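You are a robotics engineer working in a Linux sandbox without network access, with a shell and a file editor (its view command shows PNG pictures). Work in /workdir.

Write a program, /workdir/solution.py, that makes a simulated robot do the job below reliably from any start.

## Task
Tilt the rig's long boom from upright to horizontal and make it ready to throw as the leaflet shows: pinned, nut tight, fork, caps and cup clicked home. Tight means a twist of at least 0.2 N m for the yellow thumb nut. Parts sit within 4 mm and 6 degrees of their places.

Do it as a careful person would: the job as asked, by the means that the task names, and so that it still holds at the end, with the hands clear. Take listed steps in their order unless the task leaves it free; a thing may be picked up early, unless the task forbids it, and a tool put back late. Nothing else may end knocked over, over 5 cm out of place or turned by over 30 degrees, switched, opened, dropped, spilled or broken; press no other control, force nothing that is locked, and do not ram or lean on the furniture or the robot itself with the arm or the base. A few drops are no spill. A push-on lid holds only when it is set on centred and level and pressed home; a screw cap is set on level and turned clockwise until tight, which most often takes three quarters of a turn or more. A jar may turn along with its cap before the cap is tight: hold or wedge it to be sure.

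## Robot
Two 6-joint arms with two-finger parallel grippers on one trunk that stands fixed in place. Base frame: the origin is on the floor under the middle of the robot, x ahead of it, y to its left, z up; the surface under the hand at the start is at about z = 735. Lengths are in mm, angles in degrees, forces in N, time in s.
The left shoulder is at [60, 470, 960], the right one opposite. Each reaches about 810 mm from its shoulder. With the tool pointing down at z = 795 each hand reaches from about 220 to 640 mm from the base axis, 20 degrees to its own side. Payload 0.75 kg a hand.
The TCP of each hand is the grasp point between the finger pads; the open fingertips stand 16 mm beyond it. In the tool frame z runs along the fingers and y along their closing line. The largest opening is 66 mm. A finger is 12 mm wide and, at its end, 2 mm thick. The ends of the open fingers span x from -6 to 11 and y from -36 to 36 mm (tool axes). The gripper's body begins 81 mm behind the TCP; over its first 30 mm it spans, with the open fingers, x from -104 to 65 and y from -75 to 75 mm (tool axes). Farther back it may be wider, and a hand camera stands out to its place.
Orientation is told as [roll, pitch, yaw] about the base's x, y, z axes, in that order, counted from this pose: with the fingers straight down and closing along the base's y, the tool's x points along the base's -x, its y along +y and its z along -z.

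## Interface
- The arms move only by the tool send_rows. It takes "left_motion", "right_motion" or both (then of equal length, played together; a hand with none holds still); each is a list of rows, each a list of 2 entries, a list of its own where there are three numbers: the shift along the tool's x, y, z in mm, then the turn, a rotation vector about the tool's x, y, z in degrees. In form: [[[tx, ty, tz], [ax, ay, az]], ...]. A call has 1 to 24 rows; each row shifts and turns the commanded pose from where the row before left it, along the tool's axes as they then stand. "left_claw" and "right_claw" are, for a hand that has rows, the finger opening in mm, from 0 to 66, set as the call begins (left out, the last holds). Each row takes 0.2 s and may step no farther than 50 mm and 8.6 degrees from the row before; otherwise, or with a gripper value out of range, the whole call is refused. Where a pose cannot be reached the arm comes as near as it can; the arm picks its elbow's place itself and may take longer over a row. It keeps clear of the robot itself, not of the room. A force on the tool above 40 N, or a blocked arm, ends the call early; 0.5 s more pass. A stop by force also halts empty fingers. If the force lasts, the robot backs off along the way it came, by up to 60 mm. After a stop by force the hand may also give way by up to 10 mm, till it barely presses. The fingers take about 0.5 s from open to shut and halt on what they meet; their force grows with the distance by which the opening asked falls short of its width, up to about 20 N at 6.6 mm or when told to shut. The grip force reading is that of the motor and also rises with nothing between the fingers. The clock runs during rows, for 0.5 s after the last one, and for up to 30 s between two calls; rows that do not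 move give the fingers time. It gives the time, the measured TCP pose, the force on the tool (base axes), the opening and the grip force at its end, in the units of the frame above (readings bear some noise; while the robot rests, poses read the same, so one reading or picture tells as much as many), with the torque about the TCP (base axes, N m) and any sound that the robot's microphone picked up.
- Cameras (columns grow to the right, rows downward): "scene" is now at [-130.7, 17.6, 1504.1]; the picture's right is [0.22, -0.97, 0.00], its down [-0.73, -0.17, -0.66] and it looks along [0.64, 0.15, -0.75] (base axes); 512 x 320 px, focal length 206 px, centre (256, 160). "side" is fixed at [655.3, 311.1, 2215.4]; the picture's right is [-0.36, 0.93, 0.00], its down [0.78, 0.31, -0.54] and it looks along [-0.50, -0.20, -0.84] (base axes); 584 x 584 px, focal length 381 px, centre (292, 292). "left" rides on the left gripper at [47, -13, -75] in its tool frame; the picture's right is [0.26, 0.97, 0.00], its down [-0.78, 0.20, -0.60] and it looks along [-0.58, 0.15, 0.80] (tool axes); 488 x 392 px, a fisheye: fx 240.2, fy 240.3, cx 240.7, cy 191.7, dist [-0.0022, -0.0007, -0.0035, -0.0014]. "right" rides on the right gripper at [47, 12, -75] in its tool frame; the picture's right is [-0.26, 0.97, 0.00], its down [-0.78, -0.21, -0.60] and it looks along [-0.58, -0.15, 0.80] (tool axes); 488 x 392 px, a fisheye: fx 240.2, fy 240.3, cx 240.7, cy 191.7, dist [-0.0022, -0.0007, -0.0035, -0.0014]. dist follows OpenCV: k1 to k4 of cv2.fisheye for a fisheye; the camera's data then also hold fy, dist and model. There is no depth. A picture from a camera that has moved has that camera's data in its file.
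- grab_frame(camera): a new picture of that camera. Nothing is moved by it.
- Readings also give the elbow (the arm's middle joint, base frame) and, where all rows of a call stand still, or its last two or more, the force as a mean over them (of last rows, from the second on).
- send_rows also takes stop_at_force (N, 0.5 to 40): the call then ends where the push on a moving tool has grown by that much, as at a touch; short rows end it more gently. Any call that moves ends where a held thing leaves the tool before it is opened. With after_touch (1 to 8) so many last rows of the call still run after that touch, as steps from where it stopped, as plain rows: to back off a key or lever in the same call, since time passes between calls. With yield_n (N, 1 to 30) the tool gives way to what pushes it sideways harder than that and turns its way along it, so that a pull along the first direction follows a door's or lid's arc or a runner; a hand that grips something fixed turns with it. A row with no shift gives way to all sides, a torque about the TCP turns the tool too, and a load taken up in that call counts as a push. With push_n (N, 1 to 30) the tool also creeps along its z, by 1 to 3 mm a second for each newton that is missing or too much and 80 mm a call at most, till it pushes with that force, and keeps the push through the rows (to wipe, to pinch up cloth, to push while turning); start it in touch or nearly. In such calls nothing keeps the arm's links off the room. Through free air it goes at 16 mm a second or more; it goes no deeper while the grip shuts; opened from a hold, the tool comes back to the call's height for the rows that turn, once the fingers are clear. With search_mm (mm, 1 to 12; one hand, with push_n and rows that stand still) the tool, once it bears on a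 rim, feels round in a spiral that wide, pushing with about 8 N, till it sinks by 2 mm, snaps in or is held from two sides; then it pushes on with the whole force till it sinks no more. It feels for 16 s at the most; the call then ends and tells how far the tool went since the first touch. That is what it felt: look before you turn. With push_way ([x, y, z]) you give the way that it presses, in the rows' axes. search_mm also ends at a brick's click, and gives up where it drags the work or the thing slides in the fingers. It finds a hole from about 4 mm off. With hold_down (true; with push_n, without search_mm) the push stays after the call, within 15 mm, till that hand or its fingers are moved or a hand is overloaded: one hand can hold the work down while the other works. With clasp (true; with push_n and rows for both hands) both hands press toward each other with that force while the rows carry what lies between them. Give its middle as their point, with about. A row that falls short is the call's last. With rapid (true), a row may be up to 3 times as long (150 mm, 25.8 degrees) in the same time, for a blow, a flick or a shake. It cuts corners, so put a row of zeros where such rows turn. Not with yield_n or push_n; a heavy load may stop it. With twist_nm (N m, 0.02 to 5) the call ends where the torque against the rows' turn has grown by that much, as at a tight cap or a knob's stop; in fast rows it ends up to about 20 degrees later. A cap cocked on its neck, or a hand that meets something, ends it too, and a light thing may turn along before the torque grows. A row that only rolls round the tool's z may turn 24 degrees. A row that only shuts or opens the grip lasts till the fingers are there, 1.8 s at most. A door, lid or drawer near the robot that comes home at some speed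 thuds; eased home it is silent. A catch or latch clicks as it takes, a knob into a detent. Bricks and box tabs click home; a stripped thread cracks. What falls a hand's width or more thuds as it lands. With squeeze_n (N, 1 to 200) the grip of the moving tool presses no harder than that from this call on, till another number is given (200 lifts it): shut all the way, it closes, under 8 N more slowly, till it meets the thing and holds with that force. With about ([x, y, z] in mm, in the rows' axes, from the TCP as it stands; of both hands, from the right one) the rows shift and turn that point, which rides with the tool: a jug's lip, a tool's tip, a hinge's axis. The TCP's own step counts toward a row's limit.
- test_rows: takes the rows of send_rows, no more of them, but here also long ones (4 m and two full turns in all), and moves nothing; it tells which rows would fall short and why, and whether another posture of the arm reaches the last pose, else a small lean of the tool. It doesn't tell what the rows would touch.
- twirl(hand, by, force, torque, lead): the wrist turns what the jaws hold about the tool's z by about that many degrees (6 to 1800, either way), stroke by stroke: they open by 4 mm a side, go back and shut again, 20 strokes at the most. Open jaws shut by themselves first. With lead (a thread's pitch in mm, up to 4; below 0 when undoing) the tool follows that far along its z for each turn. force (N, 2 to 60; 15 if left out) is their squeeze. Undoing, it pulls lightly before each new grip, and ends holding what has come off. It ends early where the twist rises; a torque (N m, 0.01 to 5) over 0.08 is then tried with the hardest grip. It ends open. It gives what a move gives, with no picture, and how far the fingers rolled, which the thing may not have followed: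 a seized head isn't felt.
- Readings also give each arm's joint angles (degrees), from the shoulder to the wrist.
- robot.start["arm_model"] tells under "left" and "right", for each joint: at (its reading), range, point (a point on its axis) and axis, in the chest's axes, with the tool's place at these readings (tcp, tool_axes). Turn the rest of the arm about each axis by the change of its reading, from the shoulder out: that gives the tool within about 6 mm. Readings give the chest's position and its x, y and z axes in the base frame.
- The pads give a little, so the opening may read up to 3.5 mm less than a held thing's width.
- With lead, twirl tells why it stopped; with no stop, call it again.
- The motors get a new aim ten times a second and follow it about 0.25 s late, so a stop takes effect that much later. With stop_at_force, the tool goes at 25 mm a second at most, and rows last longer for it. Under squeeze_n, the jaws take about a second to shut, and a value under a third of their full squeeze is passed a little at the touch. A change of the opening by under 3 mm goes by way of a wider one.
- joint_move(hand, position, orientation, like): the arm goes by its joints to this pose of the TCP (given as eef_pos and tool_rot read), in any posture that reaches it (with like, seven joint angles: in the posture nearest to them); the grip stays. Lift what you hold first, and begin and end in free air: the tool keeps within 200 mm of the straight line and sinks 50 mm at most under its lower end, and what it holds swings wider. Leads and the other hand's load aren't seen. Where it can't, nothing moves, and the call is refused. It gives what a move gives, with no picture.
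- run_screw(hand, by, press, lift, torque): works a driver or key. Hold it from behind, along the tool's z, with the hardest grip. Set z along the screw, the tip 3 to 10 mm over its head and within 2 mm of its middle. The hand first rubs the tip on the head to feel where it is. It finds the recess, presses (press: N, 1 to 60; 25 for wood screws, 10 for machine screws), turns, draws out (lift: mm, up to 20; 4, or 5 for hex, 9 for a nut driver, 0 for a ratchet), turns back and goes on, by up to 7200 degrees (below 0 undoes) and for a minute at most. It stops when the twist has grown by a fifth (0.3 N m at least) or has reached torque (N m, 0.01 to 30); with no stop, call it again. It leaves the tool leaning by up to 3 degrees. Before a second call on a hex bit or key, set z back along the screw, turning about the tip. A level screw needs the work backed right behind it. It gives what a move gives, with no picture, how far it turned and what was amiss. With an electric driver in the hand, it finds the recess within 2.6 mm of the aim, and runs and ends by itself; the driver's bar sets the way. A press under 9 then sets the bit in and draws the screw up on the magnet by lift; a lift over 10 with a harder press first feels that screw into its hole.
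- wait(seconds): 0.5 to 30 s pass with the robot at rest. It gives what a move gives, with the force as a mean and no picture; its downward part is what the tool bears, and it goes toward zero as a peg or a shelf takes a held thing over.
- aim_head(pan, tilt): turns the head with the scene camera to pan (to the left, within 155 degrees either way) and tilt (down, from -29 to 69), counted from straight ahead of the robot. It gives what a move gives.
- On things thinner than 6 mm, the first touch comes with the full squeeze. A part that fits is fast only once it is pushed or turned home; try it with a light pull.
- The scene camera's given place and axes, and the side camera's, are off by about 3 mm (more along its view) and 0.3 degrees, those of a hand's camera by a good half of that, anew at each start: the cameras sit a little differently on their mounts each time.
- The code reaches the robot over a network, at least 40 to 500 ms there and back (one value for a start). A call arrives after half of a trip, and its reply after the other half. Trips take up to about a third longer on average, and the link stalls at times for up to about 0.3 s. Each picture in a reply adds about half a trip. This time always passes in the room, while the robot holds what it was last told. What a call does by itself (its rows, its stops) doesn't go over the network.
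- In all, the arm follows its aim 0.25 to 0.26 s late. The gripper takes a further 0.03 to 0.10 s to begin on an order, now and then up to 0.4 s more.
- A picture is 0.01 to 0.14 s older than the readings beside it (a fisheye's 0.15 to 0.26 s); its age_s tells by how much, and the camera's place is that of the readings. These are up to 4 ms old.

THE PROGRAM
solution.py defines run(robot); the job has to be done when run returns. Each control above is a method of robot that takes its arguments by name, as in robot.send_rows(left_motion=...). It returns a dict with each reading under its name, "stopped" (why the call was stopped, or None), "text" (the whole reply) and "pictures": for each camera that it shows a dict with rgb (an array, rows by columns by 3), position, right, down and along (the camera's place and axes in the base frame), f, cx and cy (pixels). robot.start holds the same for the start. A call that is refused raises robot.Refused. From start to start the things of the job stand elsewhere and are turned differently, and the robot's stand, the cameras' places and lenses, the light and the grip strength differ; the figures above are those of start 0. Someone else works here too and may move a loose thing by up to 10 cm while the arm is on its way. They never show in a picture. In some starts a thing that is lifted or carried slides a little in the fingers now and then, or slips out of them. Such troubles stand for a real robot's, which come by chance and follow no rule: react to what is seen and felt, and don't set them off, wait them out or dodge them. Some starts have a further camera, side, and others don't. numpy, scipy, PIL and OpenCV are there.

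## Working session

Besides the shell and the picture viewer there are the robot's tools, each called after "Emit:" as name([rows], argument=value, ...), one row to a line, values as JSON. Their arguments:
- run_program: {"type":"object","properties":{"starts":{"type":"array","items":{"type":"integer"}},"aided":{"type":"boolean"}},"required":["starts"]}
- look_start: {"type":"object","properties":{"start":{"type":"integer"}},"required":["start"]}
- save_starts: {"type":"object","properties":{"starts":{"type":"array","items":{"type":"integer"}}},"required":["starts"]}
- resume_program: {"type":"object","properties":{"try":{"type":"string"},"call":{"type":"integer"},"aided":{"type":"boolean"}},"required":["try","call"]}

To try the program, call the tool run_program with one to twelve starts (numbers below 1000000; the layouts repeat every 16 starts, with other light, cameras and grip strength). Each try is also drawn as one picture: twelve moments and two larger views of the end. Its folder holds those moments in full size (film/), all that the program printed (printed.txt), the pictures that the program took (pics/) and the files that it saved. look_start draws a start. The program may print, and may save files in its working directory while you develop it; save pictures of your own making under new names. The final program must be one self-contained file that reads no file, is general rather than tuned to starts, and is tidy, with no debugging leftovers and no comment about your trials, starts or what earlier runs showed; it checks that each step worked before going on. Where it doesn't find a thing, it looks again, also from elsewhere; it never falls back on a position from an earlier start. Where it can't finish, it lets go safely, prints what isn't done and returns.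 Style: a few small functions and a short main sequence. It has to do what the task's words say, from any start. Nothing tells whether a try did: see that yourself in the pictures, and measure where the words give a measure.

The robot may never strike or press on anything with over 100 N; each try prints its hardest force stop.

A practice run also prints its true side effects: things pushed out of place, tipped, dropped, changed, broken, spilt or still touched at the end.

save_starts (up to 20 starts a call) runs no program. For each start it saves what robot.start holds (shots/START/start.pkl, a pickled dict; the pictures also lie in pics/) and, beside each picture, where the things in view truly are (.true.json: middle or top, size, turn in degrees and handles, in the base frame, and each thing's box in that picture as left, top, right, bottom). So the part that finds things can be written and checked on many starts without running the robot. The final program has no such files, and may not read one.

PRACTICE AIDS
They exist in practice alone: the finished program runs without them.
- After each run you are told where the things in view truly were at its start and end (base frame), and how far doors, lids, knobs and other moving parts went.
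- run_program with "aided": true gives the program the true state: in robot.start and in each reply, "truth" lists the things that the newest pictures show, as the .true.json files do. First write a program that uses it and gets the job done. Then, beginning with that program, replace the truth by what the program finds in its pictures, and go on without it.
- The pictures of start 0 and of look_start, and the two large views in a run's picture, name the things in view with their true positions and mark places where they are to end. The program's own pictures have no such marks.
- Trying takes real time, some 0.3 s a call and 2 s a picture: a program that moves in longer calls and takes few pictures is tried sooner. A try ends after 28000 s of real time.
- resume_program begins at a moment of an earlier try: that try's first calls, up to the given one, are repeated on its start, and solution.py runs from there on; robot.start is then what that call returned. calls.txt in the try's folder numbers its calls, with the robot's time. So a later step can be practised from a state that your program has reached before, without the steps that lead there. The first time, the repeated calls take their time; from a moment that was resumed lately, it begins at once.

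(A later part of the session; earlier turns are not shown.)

```bash
cd /workdir; cat w/tr.sh; for s in 21 23 30 18; do echo "=== 027 $s"; grep -nE '^#####|^== end|HEARD|STOP|TROUBLE|^> pinch|^< pinch' runs/027_start$s/trace.txt | grep -v bring_forward | grep -vE 'end True t [0-9]+ call [0-9]+ tilt 55' | cut -c1-150 | sed -n '/mount cup/,$p' | head -40; done
```

```text
#!/bin/bash
# tr.sh RUN START [from-pattern] : compact trace
f=$(printf "/workdir/runs/%03d_start%s/trace.txt" $1 $2)
sed -n "/${3:-.}/,/${4:-ZZZZ}/p" $f | grep -v '^ locate' | awk '/> reach_for/{skip=1} /< reach_for/{skip=0} !skip' | sed 's/ dq \[[^]]*\] \[[^]]*\]//; s/  */ /g; s/^ n \[[^]]*\] / n/' | awk '/^ [ns] ?\[/{printf "%s", $0; p=1; next} {if(p)print ""; p=0; print}' | grep -v '^> \|^< grip\|^< let_go\|^< line_up' | cut -c1-${W:-400}
=== 027 21
519:##### mount cup
625:> pinch
642:  HEARD right ['heard: pop, pop'] 0.0 32.5
649:< pinch None 57s
651:== end True t 926 call 480 tilt -0.0
652:##### click_home
654:> pinch
671:  HEARD left ['heard: snap'] 0.0 36.4
678:< pinch None 51s
681:> pinch
699:  HEARD right ['heard: snap'] 0.0 36.4
706:< pinch None 54s
709:> pinch
726:  HEARD right ['heard: pop, pop'] 0.0 32.7
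733:< pinch None 43s
763:== end True t 1091 call 564 tilt -0.1
764:##### mount disc
824:== end True t 1165 call 607 tilt -0.1
825:##### mount disc
881:== end True t 1226 call 646 tilt -0.1
882:##### mount disc
944:== end True t 1292 call 690 tilt 1.1
945:##### mount nut
1015:== end True t 1374 call 741 tilt 1.0
1016:##### tighten
1170:  STOP left send_rows [-24.  44.  53.   0.  83. -65.] [0.0, 0.3, 0.1] [0.14, 0.1, -0.27] stopped in row 12 (left hand): the torque grew by the am
1171:  TROUBLE the left arm stopped: stopped in row 12 (left hand): the torque grew by the amount asked; the commanded pose is now the measured one
1198:== end True t 1737 call 918 tilt 0.9
1199:##### mount ball
1249:== end True t 1799 call 954 tilt 1.0
1250:##### stand_back
1252:== end True t 1808 call 956 tilt 1.0
=== 027 23
490:##### mount cup
578:> pinch
594:  HEARD right ['heard: pop, pop'] 0.0 32.7
601:< pinch None 56s
603:== end True t 862 call 439 tilt -0.1
604:##### click_home
606:> pinch
624:  HEARD left ['heard: snap'] 0.0 36.2
631:< pinch None 58s
634:> pinch
652:  HEARD right ['heard: snap'] 0.0 35.9
659:< pinch None 56s
662:> pinch
695:< pinch None 57s
724:== end True t 1045 call 532 tilt -0.1
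725:##### mount disc
787:== end True t 1124 call 576 tilt -0.1
788:##### mount disc
848:== end True t 1191 call 619 tilt -0.1
849:##### mount disc
888:  STOP left send_rows [-25.  41.  61. -16.  81. -79.] [-3.2, 1.7, 2.2] [-0.12, -0.09, 0.02] stopped in row 2 (left hand): it sank and bears again,
915:  STOP left send_rows [-24.  41.  63. -18.  80. -78.] [-3.7, 1.0, 2.4] [-0.06, -0.1, 0.04] stopped in row 2 (left hand): it sank and bears again, 
966:== end True t 1321 call 702 tilt 1.1
967:##### mount nut
1019:== end True t 1386 call 737 tilt 1.0
1020:##### tighten
1197:  STOP left send_rows [-32.  39.  62.   1.  79. -59.] [8.5, -4.0, 4.8] [0.06, 0.22, -0.16] stopped in row 13 (left hand): the torque grew by the 
1198:  TROUBLE the left arm stopped: stopped in row 13 (left hand): the torque grew by the amount asked; the commanded pose is now the measured one
1220:== end True t 1787 call 931 tilt 0.7
1221:##### mount ball
1278:== end True t 1884 call 977 tilt 0.7
1279:##### stand_back
1281:== end True t 1896 call 979 tilt 0.7
=== 027 30
804:##### mount cup
858:  HEARD right ['heard: pop'] None 44.0
874:== end True t 1180 call 618 tilt -0.1
875:##### click_home
877:> pinch
893:  HEARD right ['heard: snap'] 0.0 36.3
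900:< pinch None 58s
903:> pinch
920:  HEARD left ['heard: snap'] 0.0 36.1
927:< pinch None 54s
929:== end True t 1268 call 660 tilt -0.1
930:##### mount disc
949:  STOP left send_rows [-31.  18.  97.  -6.  61. -54.] [1.0, -0.4, 2.3] [0.13, 0.15, -0.04] stopped in row 8 (left hand): the held thing left the t
950:  TROUBLE the left arm stopped: stopped in row 8 (left hand): the held thing left the tool; the commanded pose is now the measured one
952:== end False t 1296 call 674 tilt -0.1
953:##### mount disc
1024:== end True t 1379 call 726 tilt -0.1
1025:##### mount disc
1074:  STOP left send_rows [-22.  43.  62. -11.  84. -50.] [-0.7, 1.1, 3.0] [-0.02, -0.13, 0.06] stopped in row 2 (left hand): it sank and bears again
1084:== end True t 1445 call 765 tilt -0.1
1085:##### mount disc
1087:  TROUBLE the disc is out of reach
1089:== end False t 1445 call 765 tilt -0.1
1090:##### mount disc
1092:  TROUBLE the disc is out of reach
1094:== end False t 1445 call 765 tilt -0.1
1095:##### mount disc
1097:  TROUBLE the disc is out of reach
1099:== end False t 1445 call 765 tilt -0.1
1100:##### mount disc
1102:  TROUBLE the disc is out of reach
1104:== end False t 1445 call 765 tilt -0.1
1105:##### mount disc
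1107:  TROUBLE the disc is out of reach
1109:== end False t 1445 call 765 tilt -0.1
1110:##### mount disc
1112:  TROUBLE the disc is out of reach
1114:== end False t 1445 call 765 tilt -0.1
1115:##### stand_back
1117:== end True t 1456 call 767 tilt -0.1
=== 027 18
495:##### mount cup
561:  HEARD right ['heard: pop, pop'] None 44.7
573:== end True t 738 call 417 tilt -0.1
574:##### click_home
576:> pinch
593:  HEARD right ['heard: snap'] 0.0 35.6
600:< pinch None 50s
603:> pinch
620:  HEARD right ['heard: snap'] 0.0 36.7
627:< pinch None 39s
630:> pinch
647:  HEARD right ['heard: pop, pop'] 0.0 9.0
652:  TROUBLE the joint is not between the fingers
654:== end False t 825 call 474 tilt -0.1
655:##### click_home
657:> pinch
677:  HEARD right ['heard: snap'] None 36.0
681:< pinch None 40s
684:> pinch
700:  HEARD right ['heard: snap'] 0.0 36.1
707:< pinch None 37s
710:> pinch
727:  HEARD right ['heard: pop, pop, pop'] 0.0 9.0
732:  TROUBLE the joint is not between the fingers
734:== end False t 901 call 527 tilt -0.1
735:##### click_home
737:> pinch
753:  HEARD right ['heard: snap, snap'] 0.0 36.2
760:< pinch None 41s
763:> pinch
780:  HEARD right ['heard: snap'] 0.0 36.3
787:< pinch None 37s
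790:> pinch
806:  HEARD right ['heard: pop, pop'] 0.0 9.3
811:  TROUBLE the joint is not between the fingers
813:== end False t 977 call 579 tilt -0.0
814:##### click_home
816:> pinch
832:  HEARD right ['heard: snap'] 0.0 36.1
839:< pinch None 41s
```

```bash
cd /workdir; for s in 16 21 27 26 30; do echo "=== 025 $s"; W=700 w/tr.sh 25 $s 'mount cup' '== end' | sed -n '/glide 9/,$p' | head -24; done
```

```text
=== 025 16
 glide 9.4 [ 1.4 1.2 -16.4] rot [-0.1 0.6 0.2]
 n[ 1.2 0.3 -12. ] 3 n[ 1.1 -0.7 -9.5] 2 n[ 1.2 -0.8 -9.3] 4 n[ 1.3 -0.4 -9.1] 3 n[ 1.2 -0.2 -8.9] 3 n[ 1.2 -0.3 -8.7] 2 n[ 1. -0.2 -7.8] 4 n[-0.2 -0.2 -6.9] 5 n[-0.6 -0. -6.5] 5 n[-0.7 -0. -5.4] 6 n[-1.5 0.1 -5.1] 7 n[-2. 0.1 -4.7] 8
 glide -> True
 glide 2 [ 0. 0. -4.7] rot [ 0.2 -0. 0.3]
 n[-0.7 -0.3 -4.4] 9
 glide -> False
< lead_in False 34s
 mv [-0. -0. 19.5] miss [ 0.1 0.6 -1. ] F [0.3, 1.5, -4.8] o 45.3
look right 4.0s [ 22. 23. 98. 30. 38. 129.] 
 feel 54 [ 0.5 -0.1 0.4 0.6 0.3 0.2] 59/2177 58/2177 
 refit extension [ 0.1 -0.3 0.7 -1.1 -1. 0.4] 1.14 0.52 50
 mv [-0.4 0.5 7.5] miss [ 0.8 3.4 -0. ] F [-1.2, -0.2, -5.2] o 45.3
 mv [ 0.7 3.5 -12. ] miss [ 0.9 1.9 -1.2] F [0.7, -0.4, 3.0] o 45.3
look right 6.9s [ 22. 23. 98. 32. 38. 126.] 
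 feel 55 [ 0.4 -0. 0.3 0.4 -0.3 -0. ] 59/2206 58/2205 
 refit extension [ 0.1 -0.3 0.7 -1.8 0.2 0.4] 1.10 0.54 51
 mv [ 2. 2.2 12.3] miss [-0.2 -0.6 0.7] F [0.2, -0.4, -4.7] o 45.3
 mv [ -0.3 -0.6 -11.3] miss [-0.6 2.2 3.8] F [0.0, 0.3, 3.2] o 45.3
look right 3.8s [ 22. 24. 98. 33. 38. 125.] 
 feel 56 [ 0.4 -0.1 0.4 0.4 -0.1 0.5] 59/2265 60/2271 
 refit extension [ 0.1 -0. 0.8 -1.8 -0.6 0.4] 1.17 0.54 56
 glide 9.4 [ -1. 2.3 -13.6] rot [-0.2 0.1 0.1]
 n[ 1.1 0.9 -12. ] 3 n[ 1.1 -0.4 -12. ] 2 n[ 0.8 -0.1 -10.6] 3 n[ 0.8 -0.4 -10.1] 4 n[ 0.8 -0.4 -9.7] 4 n[ 0.9 -0.4 -9.1] 3 n[ 0.7 -0.1 -8. ] 5 n[ 0.7 -0. -7.8] 5 n[ 1.3 0. -6.6] 6 n[ 1.4 0. -6.3] 5 n[ 1.4 -0.1 -5.9] 6 n[ 0.9 -0. -4.7] 8
 glide -> True
=== 025 21
 glide 9.4 [ 0. -1.7 -17.7] rot [-0. -1. 0.8]
 n[ 0.8 -0.6 -13.6] 4 n[ 0.2 0.9 -8.9] 4 n[ 0.7 -0.2 -8.1] 3 n[ 0.7 0.2 -6.8] 3 n[ 0.8 0.2 -6.4] 3 n[ 0.5 -0.2 -6.2] 3 n[ 0.2 -0.1 -5.2] 5 n[-0.3 -0.1 -4.8] 6
 glide -> True
 glide 2 [-0. 0. -4.8] rot [ 0.1 -1.2 0.9]
 n[-0.4 0.1 -4.7] 6 n[-1.2 -0. -4.3] 8
 glide -> False
< lead_in False 33s
 mv [ 0. -0.1 19.6] miss [-0.2 -3.7 -2.4] F [-1.9, -0.6, -5.5] o 44.7
look right 4.8s [ 31. 40. 68. 19. 47. 139.] 
 feel 47 [ 0.6 -0. 0.5 0.2 -1.1 0.3] 60/2827 60/2826 
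 refit extension [ 0.2 -0.2 -0. -1.3 -1.1 0.9] 0.82 0.49 34
 mv [ 2.2 -2.6 8.8] miss [-1.5 -0.4 -1.7] F [-11.7, -5.1, -1.3] o 44.7
 mv [ -1.5 -0.4 -13.7] miss [1. 1.4 5.6] F [-11.3, -6.2, -0.9] o 44.7
look right 4.7s [ 31. 41. 67. 19. 49. 138.] 
 feel 48 [ 0.7 -0.1 0.5 0.4 -0.6 0.6] 61/2896 62/2895 
 refit extension [-0.1 0.2 -0.5 -0.9 -0.5 1. ] 1.05 0.53 49
 glide 9.4 [ 0.6 1.1 -12.3] rot [-0.4 0.1 -0.4]
 n[ 1.4 -0.4 -11.4] 1 n[ 1.4 -0.5 -11. ] 1 n[ 0.7 0.2 -11.1] 3 n[-0.7 -0.3 -9.4] 3 n[-0.1 -0.4 -8.4] 2 n[ 0. -0.3 -8. ] 2 n[ 0. -0.1 -7.4] 2 n[-0.3 -0.2 -7.3] 2 n[-0.4 -0.2 -6.5] 2 n[-0.5 -0.2 -6.3] 2 n[-0.7 -0.2 -6. ] 3 n[-1. -0.1 -5.6] 3 n[-0.9 -0.4 -4.1] 6
 glide -> True
 glide 2 [-0. 0. -4.1] rot [ 0. -0.5 -0.8]
 n[-0.1 0. -4. ] 5 n[-0.4 0.1 -3. ] 7 n[-0.7 0.3 -1.9] 9
 glide -> True
< lead_in True 47s
 glide 0 [-0. 0. -8.] rot [0. 0. 0.]
=== 025 27
 glide 9.4 [ -0.5 -0.2 -18.7] rot [-0.5 -0.6 1.1]
 n[ 0.1 -0.2 -16.8] 2 n[ 0.4 -0.3 -13.4] 1 n[ -0.2 -1.2 -11.5] 3 n[ 1.8 0.7 -7.6] 1 n[ 0.7 -0.1 -7.5] 1 n[-0.7 -0.2 -6.8] 3 n[-1.2 -0.2 -6.7] 3 n[-1.4 -0.2 -5.9] 4 n[-1.2 -0.1 -5.9] 1 n[-0.8 -0.1 -5.4] 3 n[-0.8 -0.3 -4.6] 4 n[-0.7 -0.3 -4.5] 4 n[-0.5 -0.3 -4.5] 5
 glide -> True
 glide 2 [ 0. 0. -4.5] rot [-0.5 -0.3 1.2]
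 n[-0. 0. -4.3] 5 n[-0. 0. -4.1] 5 n[ 0.1 0.2 -3.1] 6 n[ 0.1 0.2 -3.2] 5 n[ 0. -0.1 -2.3] 9
 glide -> True
< lead_in True 44s
 glide 0 [ 0. 0. -8.] rot [0. 0. 0.]
 n[-0.4 0.1 -7.5] 9 n[-0.5 0.2 -6.8] 10 n[-0.8 0.1 -6.2] 9 n[-1.1 0. -6.1] 10 n[-1.3 -0.1 -4.6] 9 heard: snap
 glide -> True
 pressed [ 1.1 -0. -3.5] [2.1, 0.5, 8.9] o 44.9
 relax [-0.1 0.1 0. ] [3.6, 3.2, 1.4] o 44.9
 mv [ -6.5 -22.1 38.7] miss [ 0.4 -0.4 -0.9] F [7.9, 6.7, -2.9] o 56.7
 relax [ 0.1 -0. 0.1] [1.0, -1.9, -0.6] o 35.8
 mv [-42.7 -11.8 7.9] miss [ 0.5 0.6 -0.5] F [5.9, -9.1, -6.4] o 51.7
 mv [-190.4 440.7 153.9] miss [1.2 2.1 1.3] F [4.5, -0.4, 1.7] o 51.7
== end True t 868 call 441 tilt -0.1
=== 025 26
 glide 9.4 [ 1.5 0.5 -11.4] rot [ 0.4 0.2 -0.3]
 n[ 1.6 0.5 -9.1] 2 n[ 0.3 -0.1 -8.7] 0 n[ 0. -0.2 -8.3] 2 n[-0.6 -0.2 -7.8] 2 n[-0.6 -0.4 -6.2] 3 n[-0.3 -0.4 -4.8] 5
 glide -> True
 glide 2 [-0. 0. -4.8] rot [ 0.3 0.1 -0.5]
 n[ 0.1 0. -4.6] 4 n[-0. 0. -4.6] 4 n[-0.6 -0. -4.3] 6 n[-0.8 0. -4.2] 6 n[-1. 0. -4.2] 6 n[-1.7 -0.1 -4. ] 8
 glide -> False
< lead_in False 50s
 mv [-0. -0.1 19.9] miss [-1.4 -0.6 -3.6] F [-3.2, -0.9, -4.5] o 43.7 heard: pop
 TROUBLE the cup does not go in
 relax [0.1 0.1 0.5] [-1.7, 1.6, -0.4] o 35.9
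 mv [-44.3 0. 7.9] miss [-2. -0.2 -2.3] F [6.4, -9.0, -6.0] o 52.0
 mv [-240.9 479.8 152.1] miss [-1.8 -0.9 0.1] F [6.5, -0.5, 2.9] o 52.0
!!! Mishap: the cup does not go in.
== end False t 1068 call 509 tilt -0.1
=== 025 30
 glide 9.4 [ 1.7 -1.1 -17. ] rot [-0.1 -0.7 -0.7]
 n[ 0.8 -0.1 -12. ] 3 n[ 0.2 -0.1 -11.6] 4 n[ 0.3 0.4 -8.1] 3 n[ 0.1 0. -7.6] 2 n[-0.1 0. -7.2] 4 n[-0.1 -0.1 -6.7] 5 n[-0.2 -0. -5.7] 4 n[-0.1 -0. -5. ] 5 n[-0.7 -0.1 -4.2] 6
 glide -> True
 glide 2 [ 0. -0. -4.2] rot [ 0.2 -0.7 -0.8]
 n[-0.8 -0.2 -3.6] 7 n[-1.9 -0.2 -3.4] 8
 glide -> False
< lead_in False 25s
 mv [-0. 0. 20.6] miss [-1. 0.4 0.4] F [-0.1, -1.4, -5.6] o 44.4
look right 4.0s [ 34. 30. 85. 22. 36. 138.] 
 feel 69 [ 0.2 -0.2 0.6 0. -0.2 0.5] 52/1791 54/1788 
 refit extension [ 0.1 -0.2 -0.2 -0.9 -0.7 1.1] 0.99 0.48 39
 mv [-0.4 0.6 9.9] miss [ 1.1 -0.4 0.1] F [-1.4, -0.4, -5.3] o 44.4
 mv [ 1.1 -0.5 -11.9] miss [0.8 0.9 2.3] F [-0.1, -1.7, 2.7] o 44.4
look right 4.1s [ 34. 31. 84. 22. 37. 137.] 
 feel 70 [ 0.2 -0.2 0.6 0.2 -0.6 0.2] 50/1683 51/1681 
 refit extension [ 0. -0.2 -0. -1.1 -0.8 1.1] 1.05 0.49 45
 glide 9.4 [ 0.7 0.6 -15.1] rot [-0.1 0.6 -0.1]
 n[ 0.3 0.5 -11.4] 3 n[-0.1 0.2 -9.5] 3 n[-0.3 -0.2 -9.1] 2 n[-0.5 -0.6 -8.4] 4 n[-0.4 -0.7 -7.8] 4 n[-0.3 -0.4 -7.1] 5 n[-0.1 -0.6 -6.3] 5 n[-0.1 -0.5 -5.9] 5 n[-0.3 -0.5 -4.5] 7
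 glide -> True
 glide 2 [ 0. -0. -4.5] rot [-0. 0.1 -0. ]
 n[-0.5 0.1 -3.5] 7 n[-0.6 0.1 -3. ] 8 n[-0.7 0.1 -2.2] 10
 glide -> True
< lead_in True 30s
 glide 0 [ 0. -0. -8.] rot [0. 0. 0.]
```

```bash
cd /workdir; ls /tmp/*.py /tmp/src* -d | head -80; ls runs | tr '\n' ' '; ls runs/025_start16 | grep -v '^o[0-9]\|^cp_v' | tr '\n' ' '; grep -n "def press" -A12 /tmp/src_024/d_arm.py w/*.py | head -60
```

```text
/tmp/a.py
/tmp/b.py
/tmp/c1.py
/tmp/d1.py
/tmp/d2.py
/tmp/e.py
/tmp/e1.py
/tmp/e2.py
/tmp/f.py
/tmp/f1.py
/tmp/f2.py
/tmp/f3.py
/tmp/f4.py
/tmp/g1.py
/tmp/s1.py
/tmp/sol.py
/tmp/sol10.py
/tmp/src_022
/tmp/src_024
/tmp/src_025
/tmp/t.py
/tmp/x.py
002_start0 003_start0 004_start0 005_start4 006_start2 006_start5 007_start0 007_start1 007_start2 007_start3 007_start4 007_start5 007_start6 007_start7 008_start10 008_start11 009_start0 010_start0 011_start0 012_start0 013_start0 014_start0 015_start0 016_start0 016_start2 017_start0 017_start2 018_start0 018_start2 018_start5 019_start0 019_start2 019_start5 020_start5 021_start2 022_start0 022_start1 022_start3 022_start4 023_start0 023_start1 023_start12 023_start13 023_start8 023_start9 024_start10 024_start11 024_start14 024_start15 024_start2 024_start5 025_start16 025_start18 025_start21 025_start26 025_start27 025_start30 026_start21 027_start18 027_start21 027_start23 027_start30 calls.txt cp_click_home.pkl cp_lower_boom.pkl cp_mount0.pkl cp_mount1.pkl cp_mount2.pkl cp_mount3.pkl cp_mount4.pkl cp_mount5.pkl cp_stand_back.pkl film film.png log.pkl pics printed.txt solution.py trace.txt 
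```

```bash
cd /workdir; W=600 w/tr.sh 25 16 'mount cup' 'mount disc' | sed -n '/glide 9/,$p' | tail -n +24 | head -70; cat w/sv.py w/dev.py
```

```text
 glide -> True
 glide 2 [ 0. 0. -4.7] rot [ 0.2 -0.6 0.3]
 n[-0.9 -0.1 -4.1] 9 n[-1.4 0. -3.9] 9
 glide -> False
< lead_in False 40s
 mv [-0. -0. 20.1] miss [0.3 2. 0.8] F [1.2, 0.2, -4.8] o 45.3
look right 4.0s [ 22. 23. 98. 32. 38. 125.] 
 feel 57 [ 0.5 -0.1 0.4 0.5 0.3 0.2] 57/2266 57/2266 
 refit extension [ 0.1 -0.5 0.9 -1.3 0.2 0.1] 1.08 0.53 50
 mv [ 1.5 2.3 10.6] miss [ 0. 0.2 -1.7] F [-0.6, -0.8, -5.0] o 45.3
 mv [ 0. 0.2 -13.8] miss [ 2.7 0. -0.4] F [1.1, -0.1, 4.3] o 45.3
look right 4.2s [ 22. 23. 98. 31. 38. 127.] 
 feel 58 [ 0.4 -0. 0.3 0.4 -0. 0. ] 59/2263 59/2258 
 refit extension [ 0.1 -0.4 0.8 -2. 0.1 0.2] 1.05 0.54 49
 mv [ 3. 0.6 12.1] miss [-0.6 0.3 0.9] F [-0.3, 0.2, -5.7] o 45.3
 mv [ -0.6 0.3 -11.1] miss [0. 1. 0.1] F [0.7, 0.1, 3.3] o 45.3
look right 4.2s [ 22. 23. 97. 32. 39. 127.] 
 feel 59 [ 0.4 -0.1 0.4 0.4 0.2 0.7] 59/2399 61/2405 
 refit extension [ 0.2 -0.2 1.5 -1.5 -0.8 0.2] 1.17 0.53 54
 glide 9.4 [ 0.3 1.7 -17.2] rot [-0.1 -0.1 -0.7]
 n[ 0.8 0.1 -13.3] 2 n[ 0.4 -0.1 -11.1] 4 n[-0.1 -0.2 -9.7] 4 n[ 0.1 -0.2 -9.1] 4 n[-0.5 -0.2 -8.3] 4 n[-0.7 -0.2 -7.8] 4 n[-0.9 -0.3 -7.3] 6 n[-0.9 -0.2 -6.4] 5 n[-1.4 -0.2 -5. ] 6 n[-1.9 -0.1 -4.3] 7
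 glide -> True
 glide 2 [ 0. 0. -4.3] rot [-0.3 0. -0.6]
 n[-0.6 -0.1 -3.3] 8 n[-0.9 -0.2 -2.4] 10
 glide -> True
< lead_in True 41s
 glide 0 [ 0. 0. -8.] rot [0. 0. 0.]
 n[-1. -0.9 -7. ] 11 n[-1.2 -1.5 -6.5] 13 n[-1.8 -2.5 -6. ] 14
 glide -> False
 pressed [ 1.7 2.4 -2.1] [-10.4, -7.7, 14.0] o 45.1
 relax [0. 0.3 0.1] [-4.4, -1.2, 1.5] o 44.9
 mv [-11.4 -19.7 38.9] miss [ 0.7 1.1 -0.4] F [8.3, 3.0, -2.7] o 56.5
 relax [0. 0.4 1.1] [1.1, -1.9, -1.6] o 36.4
 mv [-42.6 12.2 7.7] miss [ 0.2 1.7 -6.3] F [6.4, -11.2, -6.6] o 52.3
 mv [-186.3 569.7 147.4] miss [-2.8 -0.7 -3. ] F [6.7, -0.2, 0.2] o 52.3
look right 60 4.0s [ 20. 19. 100. 32. 41. 126.] 
 refit cup [ 2.4 0.5 2. -3.7 2.1 -0.1] 1.15 1.00 80
== end True t 849 call 469 tilt -0.1
##### click_home
< reach_for None 21s
 glide 0 [ 0. 0. -8.] rot [0. 0. 0.]
 n[-0.1 0.1 -7.8] 7 n[-0.2 -0. -7.8] 7 n[-0.3 -0.1 -7.7] 10 n[-0.4 -0.2 -7.6] 12 n[-0.3 -1. -6.7] 14
 glide -> False
 pressed [ 0.4 0.9 -1.3] [-18.0, -14.6, 14.1] o 17.3
 relax [-0.3 -0.1 0.3] [-7.3, -4.4, -0.6] o 17.2
 mv [ -0. -22.8 38.8] miss [-1.2 1.2 0.2] F [11.1, 6.6, -2.6] o 33.2
< reach_for None 17s
 glide 0 [ 0. 0. -8.] rot [0. 0. 0.]
 n[-0. 0.3 -7.7] 10 n[ 0.1 0.2 -7.6] 12 n[-0. 0.1 -7.4] 14
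 glide -> False
 pressed [-0.1 -0.2 -0.7] [6.7, 2.5, 14.5] o 17.2
 relax [-0. 0.1 0.4] [-0.6, -0.3, 0.7] o 17.2
 mv [ -0.9 -12.8 43.2] miss [-1.6 0.8 -1.6] F [-0.9, 1.0, -4.2] o 33.2
< reach_for None 39s
 glide 0 [ 0. 0. -8.] rot [0. 0. 0.]
 n[-0. -0.1 -8. ] 9 n[-0.1 -0.1 -7.9] 13 n[-0.3 -0.2 -7.8] 13 n[-0.3 -0.1 -7.8] 14
 glide -> False
 pressed [ 0.3 0.2 -0.3] [-14.7, -15.6, 14.0] o 16.9
 relax [-0.3 -0.2 0.1] [-3.8, -3.8, 2.3] o 16.9
 mv [-39.1 0.5 22.2] miss [-1.1 0.9 -0.3] F [5.7, 8.6, -4.4] o 32.8
< reach_for None 30s
< reach_for None 48s
 relax [0. 0. 0.] [4.6, -9.5, -2.3] o 36.5
 glide 0 [ 0. 0. -8.] rot [0. 0. 0.]
 n[ 0.5 0.6 -7.6] 4 n[-0.7 0.5 -7.8] 6 n[-1.7 0.3 -7.4] 8 n[-1.5 0.5 -5.4] 9 n[-1.4 0.3 -3.4] 10 heard: snap
 glide -> True
 pressed [ 1.3 -0.4 -4.6] [5.9, 3.0, 9.6] o 44.4
 relax [-0.1 0.2 -0. ] [9.1, -12.1, -4.7] o 36.5
 mv [-42.7 11.7 8.1] miss [ 2.2 -0.7 -3.4] F [6.1, -10.8, -6.5] o 52.2 heard: pop
 mv [-186.1 567.7 154.1] miss [ 2.7 -1.8 -0.5] F [6.3, 0.8, 2.0] o 52.2
import sys; sys.path[:0]=['/workdir/w','/workdir/w/src']
from g_plan import *
from mod1 import tile, draw
import pickle,glob,time,json
np.set_printoptions(precision=1, suppress=True, linewidth=170)
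def log(run,s): return pickle.load(open(f'/workdir/runs/{run:03d}_start{s}/log.pkl','rb'))
def scene(run,s): return View([r for n,k,r in log(run,s) if 'scene' in r.get('pictures',{})][-1]['pictures']['scene'])
PIV=[(509,75),(509,75),(559,125),(459,225),(459,125),(559,175),(509,75),(509,125),(459,125),(509,175),(559,175),(509,225),(509,75),(459,75),(509,175),(509,175)]
def truth(s):
    out={}
    for f in sorted(glob.glob(f'/workdir/shots/{s%16}/pics/*.true.json')):
        for t in json.load(open(f))['things']:
            if 'centre' in t: out[t['name'],tuple(t['centre'])]=t
    return list(out.values())
NAMES={'trigger pin':'pin','boom extension':'extension','throwing ball':'ball','counterweight disc':'disc','fork post':'fork','locking cap':'cap','ball cup':'cup','yellow thumb nut':'nut'}
def true_parts(s,W):
    "truth in the world's frame"
    F=W.rig.pose@shift(-PIV[s%16][0],-PIV[s%16][1],-TABLE)
    return [(NAMES[t['name']],carry(F,t['centre']),t['yaw']) for t in truth(s) if t['name'] in NAMES]
import f_see as S
class Replay:
    "a robot that hands out the logged pictures"
    def __init__(s,L): s.start=L[0][2]; s.L=L
    def grab_frame(s,camera): return s.pic
def replay(run,st):
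    "world with fixtures and the located hand views of a run"
    f=f'/tmp/rep{run}_{st}.pkl'; L=log(run,st); R=Replay(L); arms={x:Arm(R,x) for x in ('left','right')}; W=World(list(arms.values()))
    pics=[(c,p,r) for n,k,r in L if n=='grab_frame' for c,p in r['pictures'].items()]
    try: (W.rig.pose,W.leaflet.pose,W.holder.pose,W.zone),P=pickle.load(open(f,'rb')); W.set_boom(55)
    except Exception:
        find_fixtures(W,View(pics[0][1])); P=[]
        for a in arms.values(): a.learn_mount()
        for c,p,r in pics[1:]:
            if c=='scene': continue
            a=arms[c]; R.pic=r; a.opening=r['state'][c+'_opening']; a.photo(); locate(W,a); P.append((a.view.pose,inv(a.lens()),round(a.opening)))
        pickle.dump(((W.rig.pose,W.leaflet.pose,W.holder.pose,W.zone),P),open(f,'wb'))
    V=[]
    for (c,p,r),(T,B,o) in zip([x for x in pics[1:] if x[0]!='scene'],P):
        v=View(p); v.pose=T; v.fingers=[(finger_shape(o),B,1.0)]; V.append(v)
    return W,V
def place_truth(W,st):
    "set the parts at their true poses"
    free=list(W.parts); F=untwist(W.rig.pose)[5]
    for n,c,yaw in true_parts(st,W):
        p=[q for q in free if q.name==n][0]; free.remove(p); rest=p.rests[0]; y=yaw+F
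        if n=='fork': 
            y+=90
            if c[2]<760: rest=p.rests[1]
        if n=='extension': y+=90
        if n=='pin': y+=90
        p.pose=turn(Z*y)@rest; p.pose=moved(p.pose,np.r_[(c-p.middle())[:2],W.ground(c)]); p.merit=.5
def sim_world(s):
    "a world from the truth, for planning"
    R=Replay([(0,0,pickle.load(open(f'/workdir/shots/{s}/start.pkl','rb')))]); W=World([Arm(R,x) for x in ('left','right')])
    W.rig.pose=shift(*PIV[s],TABLE); W.set_boom(55); W.holder.pose=W.rig.pose@shift(-105,-378,0)
    LF={0:(657,68,-4),1:(660,-166,8),2:(725,134,-13),3:(586,190,4),4:(612,-74,13),5:(700,-20,14),6:(630,12,10),7:(689,-1,5),10:(695,140,-12),11:(610,187,-10)}
    x,y,a=LF.get(s,(PIV[s][0]+130,PIV[s][1]-60,0)); W.leaflet.pose=shift(x,y,TABLE)@turn(Z*a)
    W.zone=ConvexHull([(PIV[s][0]-265,PIV[s][1]+300),(900,PIV[s][1]+300),(900,-750),(PIV[s][0]-265,-750)]).equations
    place_truth(W,s)
    if s==10: p=W.parts[0]; c=p.middle(); p.pose=turn(Z*-97)@p.rests[1]; p.pose=moved(p.pose,np.r_[(c-p.middle())[:2],TABLE])
    for a in W.arms: a.a=a.home
    return W
import numpy as np, cv2, os, sys, time, pickle
from scipy.spatial.transform import Rotation as Rot
np.set_printoptions(precision=1, suppress=True, linewidth=160)
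R0 = np.diag([-1., 1., -1.])
def rpy(r, p, y): return Rot.from_euler('xyz', [r, p, y], degrees=True).as_matrix() @ R0
def torpy(R): return Rot.from_matrix(R @ R0.T).as_euler('xyz', degrees=True)
def rv(v): return Rot.from_rotvec(v, degrees=True).as_matrix()
def aim(az, tilt, spin=0):
    "tool leaning by tilt toward azimuth az, spun about its own z"
    return rpy(0, -tilt, az) @ rv([0, 0, spin])
class Log:
    def __init__(s, robot):
        s.robot = robot; s.start = robot.start; s.log = [('start', {}, robot.start)]; s.last = robot.start
        s.Refused = robot.Refused
    def __getattr__(s, n):
        f = getattr(s.robot, n)
        def g(**k):
            t=time.time(); r = f(**k); r['wall']=time.time()-t
            if 't' in r: s.last = r
            else: r['state'] = {a: b for a, b in s.last.items() if a != 'pictures'}
            s.log.append((n, k, r)); return r
        return g
    def save(s): pickle.dump(s.log, open('log.pkl', 'wb'))
class Hand:
    def __init__(s, robot, side):
        s.robot, s.side = robot, side
        s.take(robot.start); s.cp, s.cR = s.p.copy(), s.R.copy()
    def take(s, r):
        s.r = r
        s.p = np.array(r[s.side + '_eef_pos']); s.R = rpy(*r[s.side + '_tool_rot'])
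    def rows(s, p, R, step=40, ang=7.5):
        d = np.array(p, float) - s.cp
        rv = Rot.from_matrix(s.cR.T @ R).as_rotvec(degrees=True)
        n = int(max(1, np.ceil(np.linalg.norm(d) / step), np.ceil(np.linalg.norm(rv) / ang)))
        dR = Rot.from_rotvec(rv / n, degrees=True).as_matrix()
        out = []; C = s.cR
        for i in range(n):
            out.append([(C.T @ d / n).tolist(), (rv / n).tolist()]); C = C @ dR
        return out
    def go(s, p, R=None, claw=None, step=40, still=0, **kw):
        R = s.cR if R is None else R
        rows = s.rows(p, R, step) + [[[0,0,0],[0,0,0]]]*still
        for i in range(0, len(rows), 24):
            a = {s.side + '_motion': rows[i:i + 24]}
            if claw is not None: a[s.side + '_claw'] = claw
            r = s.robot.send_rows(**a, **kw)
        s.cp, s.cR = np.array(p, float), R
        s.take(r)
        extra=[l for l in r['text'].split('\n') if not l.startswith(('t:','left_','right_','chest','head','left joints','right joints'))]
        print(s.side, 'go', s.cp, torpy(R), '->', s.p-s.cp, Rot.from_matrix(s.R@R.T).as_rotvec(degrees=True), 'F', r[s.side + '_wrist_force'], 'o', r[s.side+'_opening'], r['stopped'], 't', r['t'], 'w%.1f'%r.get('wall',0), extra)
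        if np.linalg.norm(s.p - s.cp) > 20 or r['stopped']: s.cp, s.cR = s.p.copy(), s.R.copy()
        return r
    def view(s, target, R, dist, pix=(0, -25), **kw):
        "put the target at this distance and at these angles in the picture"
        sg = -1 if s.side == 'left' else 1
        c = np.array([47, 12.5 * sg, -75.]); al = np.array([-.58, -.15 * sg, .8]); dn = np.array([-.78, -.205 * sg, -.6]); rt = np.cross(dn, al)
        d = al + np.tan(np.radians(pix[0])) * rt + np.tan(np.radians(pix[1])) * dn; d /= np.linalg.norm(d)
        s.go(np.array(target) - R @ (c + d * dist), R, still=2, **kw)
        return s.robot.grab_frame(camera=s.side)
```

```bash
cd /workdir; grep -nE '^#####|^pick|^relay|TROUBLE|STOP' runs/027_start30/trace.txt | sed -n '1,70p' | cut -c1-200; grep -n 'STOP' runs/027_start23/trace.txt | cut -c1-220 | head; cat /tmp/b.py
```

```text
19:##### bring_forward pin
24:##### bring_forward extension
29:##### bring_forward cap
37:##### bring_forward cap
44:relay cap inf 1s
45:relay cap inf 1s
46:relay ball 0.9 6s
47:pick ball right [ -1.   0.   7.   0. 135.   0.] [ 41.  60.  58.  51.  31. -74.]
88:  TROUBLE the cap was hemmed in
91:##### bring_forward cap
98:  TROUBLE the cap is not to be seen
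101:##### bring_forward cap
119:##### bring_forward cup
125:##### bring_forward disc
127:##### bring_forward disc
129:##### bring_forward disc
133:relay disc inf 2s
134:relay disc inf 1s
135:relay cap 1.5 3s
136:pick cap right [ -2.   0.  20.   0. 150.   0.] [ 37.  53.  70.  38.  46. -87.]
177:  TROUBLE the disc was hemmed in
180:##### bring_forward disc
181:relay disc inf 1s
182:relay disc inf 1s
183:relay cup 1.1 3s
184:pick cup right [  1.   0.  20.   0. 150.   0.] [ 24.  55.  66.  34.  40. -69.]
227:  TROUBLE the disc was hemmed in
230:##### bring_forward disc
231:relay disc inf 1s
232:relay disc inf 0s
233:relay pin 21.6 2s
234:pick pin right [ -3.   0.  12.   0. 150.   0.] [ 24.  40.  99.  49.  22. -80.]
274:  TROUBLE the disc was hemmed in
277:##### bring_forward nut
279:##### bring_forward ball
281:##### mount fork
282:relay fork 0.9 3s
283:pick fork left [  1.   0.  83.   0. 150.   0.] [-74.  44.  76.  31.  41. -60.]
322:pick fork left [ -2.   0.  83.   0. 120.   0.] [-17.  43.  94. -58.  77. 137.]
352:  STOP left send_rows [-54.  42.  78.  55.  41. -86.] [-1.9, 2.2, -2.0] [-0.09, -0.04, -0.15] stopped in row 6 (left hand): the force on the tool passed its limit at 40 N (the readings are from af
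353:  TROUBLE the left arm stopped: stopped in row 6 (left hand): the force on the tool passed its limit at 40 N (the readings are from after the stop); the commanded pose is now the measured one
388:##### lower_boom
420:##### lower_boom
456:##### mount pin
457:relay pin inf 1s
458:relay disc 0.8 2s
459:pick disc left [  4.   0.  18.   0. 180.   0.] [-48.  39.  95.   1.  47. -51.]
500:relay pin 1.4 1s
501:pick pin right [ -3.   0.  12.   0. 150.   0.] [ 52.  62.  51.  25.  42. -51.]
543:pick pin left [-12.   0.  -5.   0.  45.   0.] [-62.  62.  60.  33.  92.  39.]
612:##### mount extension
613:pick extension right [   0.  -54.   16. -110. -110.  -30.] [12. 41. 98. 21. 66. 23.]
669:##### mount cap
670:pick cap left [   9.    0.   16.   -0. -150.   -0.] [-44.  41.  97. -42.  46. -68.]
737:##### mount cap
738:relay cap 2.6 4s
739:pick cap left [   9.    0.   16.   -0. -150.   -0.] [-29.  37. 107. -37.  51. -48.]
804:##### mount cup
805:pick cup right [   6.    0.   16.   -0. -150.   -0.] [40. 45. 88. 21. 70. 25.]
875:##### click_home
930:##### mount disc
931:pick disc left [   7.    0.   17.   -0. -165.   -0.] [-27.  36. 101. -15.  52. -47.]
949:  STOP left send_rows [-31.  18.  97.  -6.  61. -54.] [1.0, -0.4, 2.3] [0.13, 0.15, -0.04] stopped in row 8 (left hand): the held thing left the tool; the commanded pose is now the measured one
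950:  TROUBLE the left arm stopped: stopped in row 8 (left hand): the held thing left the tool; the commanded pose is now the measured one
953:##### mount disc
964:pick disc left [   7.    0.   17.   -0. -165.   -0.] [-27.  38.  99. -15.  53. -46.]
1025:##### mount disc
1026:pick disc left [   7.    0.   17.   -0. -165.   -0.] [-49.  52.  68. -16.  57. -97.]
1074:  STOP left send_rows [-22.  43.  62. -11.  84. -50.] [-0.7, 1.1, 3.0] [-0.02, -0.13, 0.06] stopped in row 2 (left hand): it sank and bears again, or is held from two sides; the commanded pose is
1085:##### mount disc
425:  STOP right send_rows [ 61.  47.  84.  38.  30. 111.] [1.6, 2.1, -0.1] [-0.04, 0.01, 0.03] stopped in row 1 (right hand): the force on the tool passed its limit at 40 N (the readings are from after the stop); the co
888:  STOP left send_rows [-25.  41.  61. -16.  81. -79.] [-3.2, 1.7, 2.2] [-0.12, -0.09, 0.02] stopped in row 2 (left hand): it sank and bears again, or is held from two sides; the commanded pose is now the measured one
915:  STOP left send_rows [-24.  41.  63. -18.  80. -78.] [-3.7, 1.0, 2.4] [-0.06, -0.1, 0.04] stopped in row 2 (left hand): it sank and bears again, or is held from two sides; the commanded pose is now the measured one
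1197:  STOP left send_rows [-32.  39.  62.   1.  79. -59.] [8.5, -4.0, 4.8] [0.06, 0.22, -0.16] stopped in row 13 (left hand): the torque grew by the amount asked; the commanded pose is now the measured one
from hook import *
import h_work as S
from sv import *
for s in range(16):
    W=sim_world(s); t=time.time(); out=[]
    for a in W.arms: a.aimed()
    for p in W.parts:
        if p.pose is None: out.append(p.name+'?'); continue
        L=W.foreseen(p) if p.name!='fork' else W; seats=seat_sites(L,p)
        c,h,st,g=direct(p,p.pose,seats); o='%s %.1f'%(p.name[:3],c)
        if h is not None and p.name in('extension','cap'): o+='@%d'%g.arm.angles(g.tool(h))[2]
        if c>2.5: o+='(%.1f)'%(relay(W,p,seats)[0])
        out.append(o)
    print(s,' '.join(out),'%.0fs'%(time.time()-t),flush=True)
```

View /workdir/runs/027_start30/film.png

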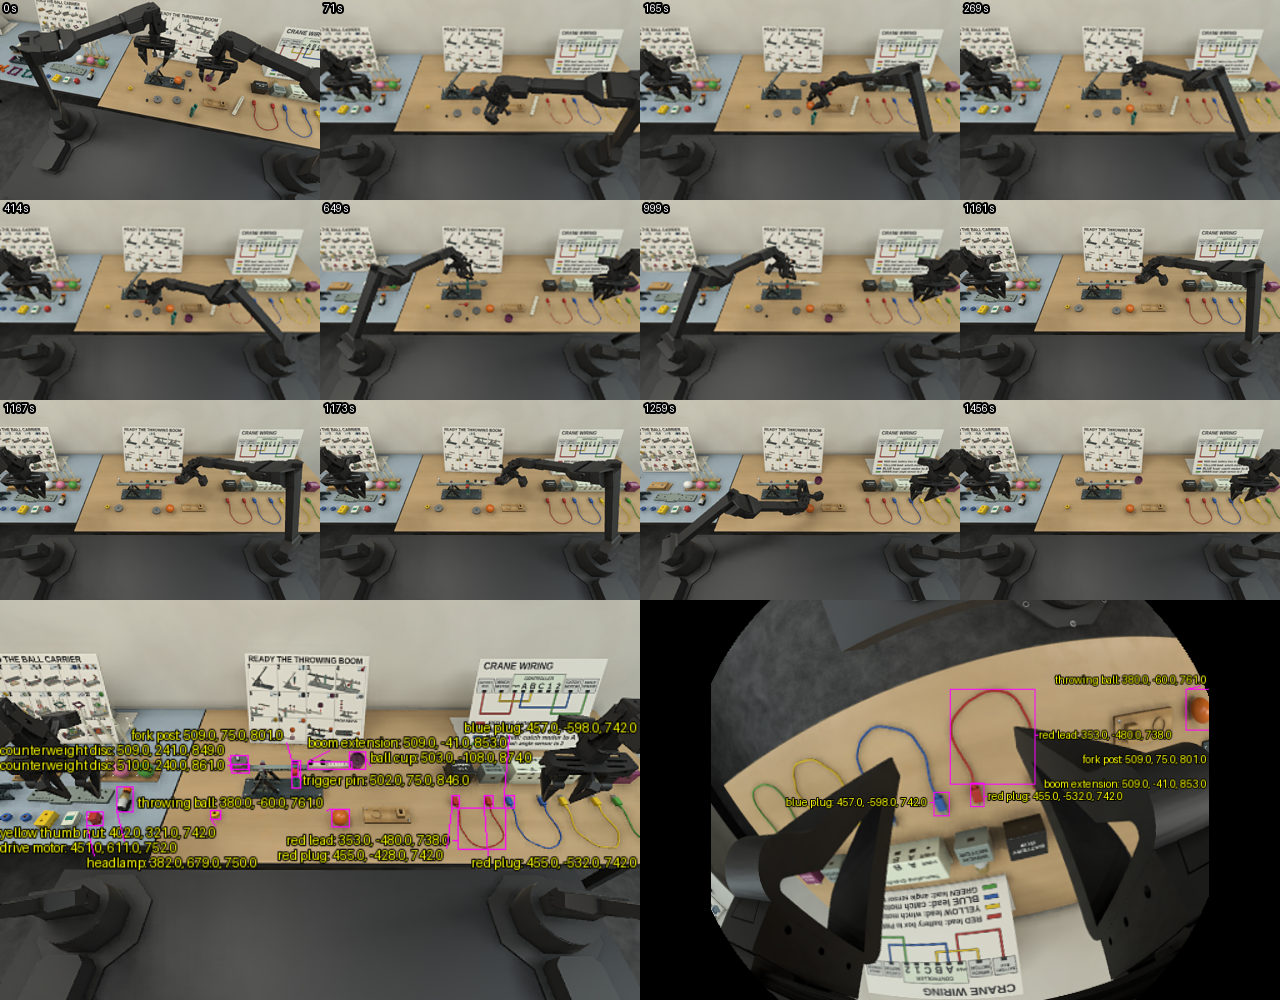

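```bash
cd /workdir; sed -n '322,455p' runs/027_start30/trace.txt | grep -v '^ locate' | sed 's/ dq \[[^]]*\] \[[^]]*\]//; s/  */ /g' | cut -c1-190 | grep -v '^ n ' | head -100
```

```text
pick fork left [ -2. 0. 83. 0. 120. 0.] [-17. 43. 94. -58. 77. 137.]
> reach_for
 mv [ 32.1 59.9 -16.6] miss [-0.7 -1.5 1.3] F [3.0, 1.2, 2.0] o 38.1
look left 41 4.5s [-11. 41. 91. -54. 82. 135.] for* 0.80:290 pin* 0.74:301 dis* 0.67:1
 mv [-13.1 -23.9 -11.8] miss [-0.9 -0.2 1.3] F [2.2, -0.2, 2.1] o 38.1
look left 42 4.2s [-14. 42. 93. -57. 78. 136.] for* 0.72:290 pin* 0.85:301 dis* 0.67:1
 mv [ -6.4 -10.7 -5.5] miss [ 0.4 -0.7 0.2] F [2.9, 0.5, 2.2] o 38.1
 glide 0 [-3. -6.7 -3.9] rot [-0. -0.5 0. ]
 glide -> True
< reach_for None 31s
> grip
< grip None 2s
 mv [-0. -0. 30.] miss [ 1.3 -0.4 0.6] F [8.5, -2.9, -4.5] o 17.1
 mv [ 99.9 -118. 12.7] miss [-0.3 0.9 -0.2] F [-5.0, 6.7, 2.2] o 17.1
> line_up
look left 4.0s [ -56. 42. 85. 84. 46. -115.] 
 feel 43 [ 3.7 0.4 -3.2 -2.3 -15.8 -1.2] 26/3164 29/3111 
 mv [7.3 0.4 3.9] miss [22.9 15.9 12.5] F [-25.5, 6.7, -9.2] o 17.1
 mv [22.5 15.8 0.3] miss [21.2 19.8 5.1] F [-35.4, 6.6, -2.1] o 17.1
look left 4.7s [-54. 42. 79. 53. 40. -84.] 
 feel 44 [ 3.6 0. -4.5 -1.1 -15.2 -0.8] 16/3639 27/3616 
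 mv [22.2 20.1 15.8] miss [20.2 14. 10.1] F [-33.9, 7.0, -12.3] o 17.1
 STOP left send_rows [-54. 42. 78. 55. 41. -86.] [-1.9, 2.2, -2.0] [-0.09, -0.04, -0.15] stopped in row 6 (left hand): the force on the tool passed its limit at 40 N (the readings are from a
 TROUBLE the left arm stopped: stopped in row 6 (left hand): the force on the tool passed its limit at 40 N (the readings are from after the stop); the commanded pose is now the measured one
 mv [ 0. -0. 8.9] miss [-14.3 -4.6 -25.3] F [-1.9, 0.6, -6.0] o 17.1
> line_up
look left 3.7s [-52. 40. 77. 54. 42. -84.] 
 feel 45 [ 1. 0.8 -0.8 -3.5 -8.3 -2.2] -3/3652 22/3580 
 mv [ -1.4 13.3 -14.6] miss [-0.5 2.7 -9.3] F [6.1, -6.8, -2.9] o 17.1
 mv [ -0.6 2.7 -21.2] miss [ -7.9 -5.5 -11.7] F [-6.9, 0.1, 8.0] o 17.1
look left 3.5s [-52. 40. 85. 73. 38. -99.] 
 feel 46 [ 3.4 0.3 -2. -2.1 -15.2 -0.7] 7/3473 27/3467 SLID
 mv [-3.8 -4.3 2.7] miss [0.8 4.3 0.3] F [-16.8, 6.0, 1.5] o 17.1
 mv [ 0.8 4.2 -11.8] miss [ -1.2 5.5 -11.7] F [-5.8, -8.6, 10.7] o 17.1
look left 3.8s [-52. 40. 80. 57. 39. -86.] 
 feel 47 [ 1.8 0.3 -1.4 -1.8 -10.1 -0.8] -2/3603 21/3542 
 mv [-2.9 5.3 -0.7] miss [ 1. -0.6 -0.6] F [6.6, -7.9, -3.8] o 17.1
 mv [ 0.8 -0.7 -12.6] miss [ 3.2 -0.2 8.1] F [0.2, -1.0, 3.1] o 17.1
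look left 3.8s [-53. 42. 83. 66. 40. -98.] 
 feel 48 [ 2.6 0.6 0.9 -2.7 -11.3 -0.9] 16/3668 23/3622 
< line_up 40s
> lead_in
 glide 12.5 [ 1.4 -0.9 -10.7] rot [1.4 0.6 0.5]
 HEARD left ['heard: snap'] None 17.1
 glide -> True
< lead_in True 7s
> let_go
 relax [ 0.1 -0.1 -0. ] [-0.8, 1.3, -4.6] o 17.1
 mv [-34. 1.3 29.4] miss [-0.7 -1.2 -1.1] F [5.8, -7.3, -4.8] o 29.1
< let_go None 9s
== end True t 605 call 281 tilt 53.2
##### lower_boom
> reach_for
 mv [32.1 53.1 99.9] miss [-1.6 -0.4 3.5] F [-7.1, 3.1, 2.1] o 36.2
look left 49 3.8s [-18. 37. 88. -93. 71. -55.] 
 mv [ -1.8 -30.5 -0.8] miss [-0.7 -0.5 -0.1] F [-8.9, 4.2, 1.9] o 36.2
look left 50 3.7s [-21. 38. 86. -94. 68. -56.] 
 mv [ -1.2 -17.9 -4.6] miss [-0.6 -0.5 -0.1] F [-8.8, 4.6, 1.9] o 36.2
 glide 0 [-0.6 -8.3 -1.3] rot [ 0. 0.1 -0.4]
 glide -> True
< reach_for None 25s
> grip
< grip None 2s
 mv [ -0.1 -25.9 -25.2] miss [ 0. -0.4 -0.3] F [-9.0, 6.3, 1.0] o 15.7
 mv [ -0. -19.6 -30.4] miss [-0.3 -0.5 -0.9] F [-9.9, 7.9, 2.5] o 15.7
 mv [ -0.3 -12.7 -34.4] miss [-0.1 -0.8 -2.8] F [-9.4, 6.4, 0.9] o 15.7
 mv [ -0.1 -5.3 -38.2] miss [-0.2 0.1 -9.6] F [-15.3, 14.3, 5.2] o 15.8
 glide 0 [ -0.2 0.1 -12.6] rot [-0.1 -0.8 0.2]
 glide -> False
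> let_go
 relax [-0.2 0. 0.3] [11.1, -8.3, 2.1] o 15.7
 mv [ 0.3 22.5 38.9] miss [-10.5 -12.5 -2.2] F [11.7, -8.9, -1.9] o 33.8
< let_go None 7s
 mv [-35.7 74.4 60.4] miss [ 2.1 -0.8 -1.7] F [9.0, -9.2, 1.5] o 65.7
look left 51 3.2s [-44. 32. 65. 14. 73. -22.] pin 0.85:301 ext 0.82:2 cap 0.62:122 cap 0.80:1 cup 0.86:272 dis 0.67:1 dis 0.63:1 dis 0.52:0 nut 0.50:1 bal 0.62:164
== end True t 657 call 304 tilt 3.7
##### lower_boom
> reach_for
 mv [-207.8 375. 61. ] miss [ 0.5 -5.3 1.2] F [6.7, 0.4, 1.4] o 65.7
 mv [ 238.3 469.1 -125.6] miss [-1. -1.7 -0.7] F [-9.2, -7.4, 0.8] o 35.9
look right 52 3.0s [ 34. 45. 63. 44. 52. 101.] 
 mv [ -1.1 16.9 -20. ] miss [ 0.7 -0.7 -0.7] F [-9.4, -7.5, 0.5] o 35.9
look right 53 2.8s [ 36. 49. 59. 43. 51. 103.] 
 mv [ 0.5 8.5 -11.1] miss [-0.6 -0.7 -0.3] F [-10.8, -8.5, 1.5] o 35.9
 glide 0 [-0.5 4.5 -6.4] rot [0.3 0. 0.2]
 glide -> True
< reach_for None 29s
> grip
< grip None 2s
 mv [-0. -0.2 -2.9] miss [ 0.1 -0.1 0.8] F [1.1, 0.6, 3.7] o 15.7
 mv [ 0.1 -0.2 -2.2] miss [ 0.2 -0.2 -2.4] F [7.3, 4.6, -3.1] o 15.7
 mv [ 0.1 -0.3 -5.4] miss [-0. -0. 0.3] F [2.4, 0.8, 3.4] o 15.7
 mv [-0.1 -0.1 -2.7] miss [ 0.1 -0. -0. ] F [3.3, 2.7, 3.6] o 15.7
 glide 0 [ 0.1 -0.1 -3.1] rot [-0. 0.2 0.1]
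 glide -> False
> let_go
 relax [-0.1 -0.1 0.4] [-2.0, -0.1, 0.4] o 15.7
 mv [ -0.3 -31.8 32. ] miss [-0.4 -0.7 -1.9] F [9.9, 8.0, -2.7] o 33.9
< let_go None 6s
 mv [-241.1 -472.6 142. ] miss [ 1.3 -2.1 0.8] F [7.1, -1.6, 1.8] o 33.9
```

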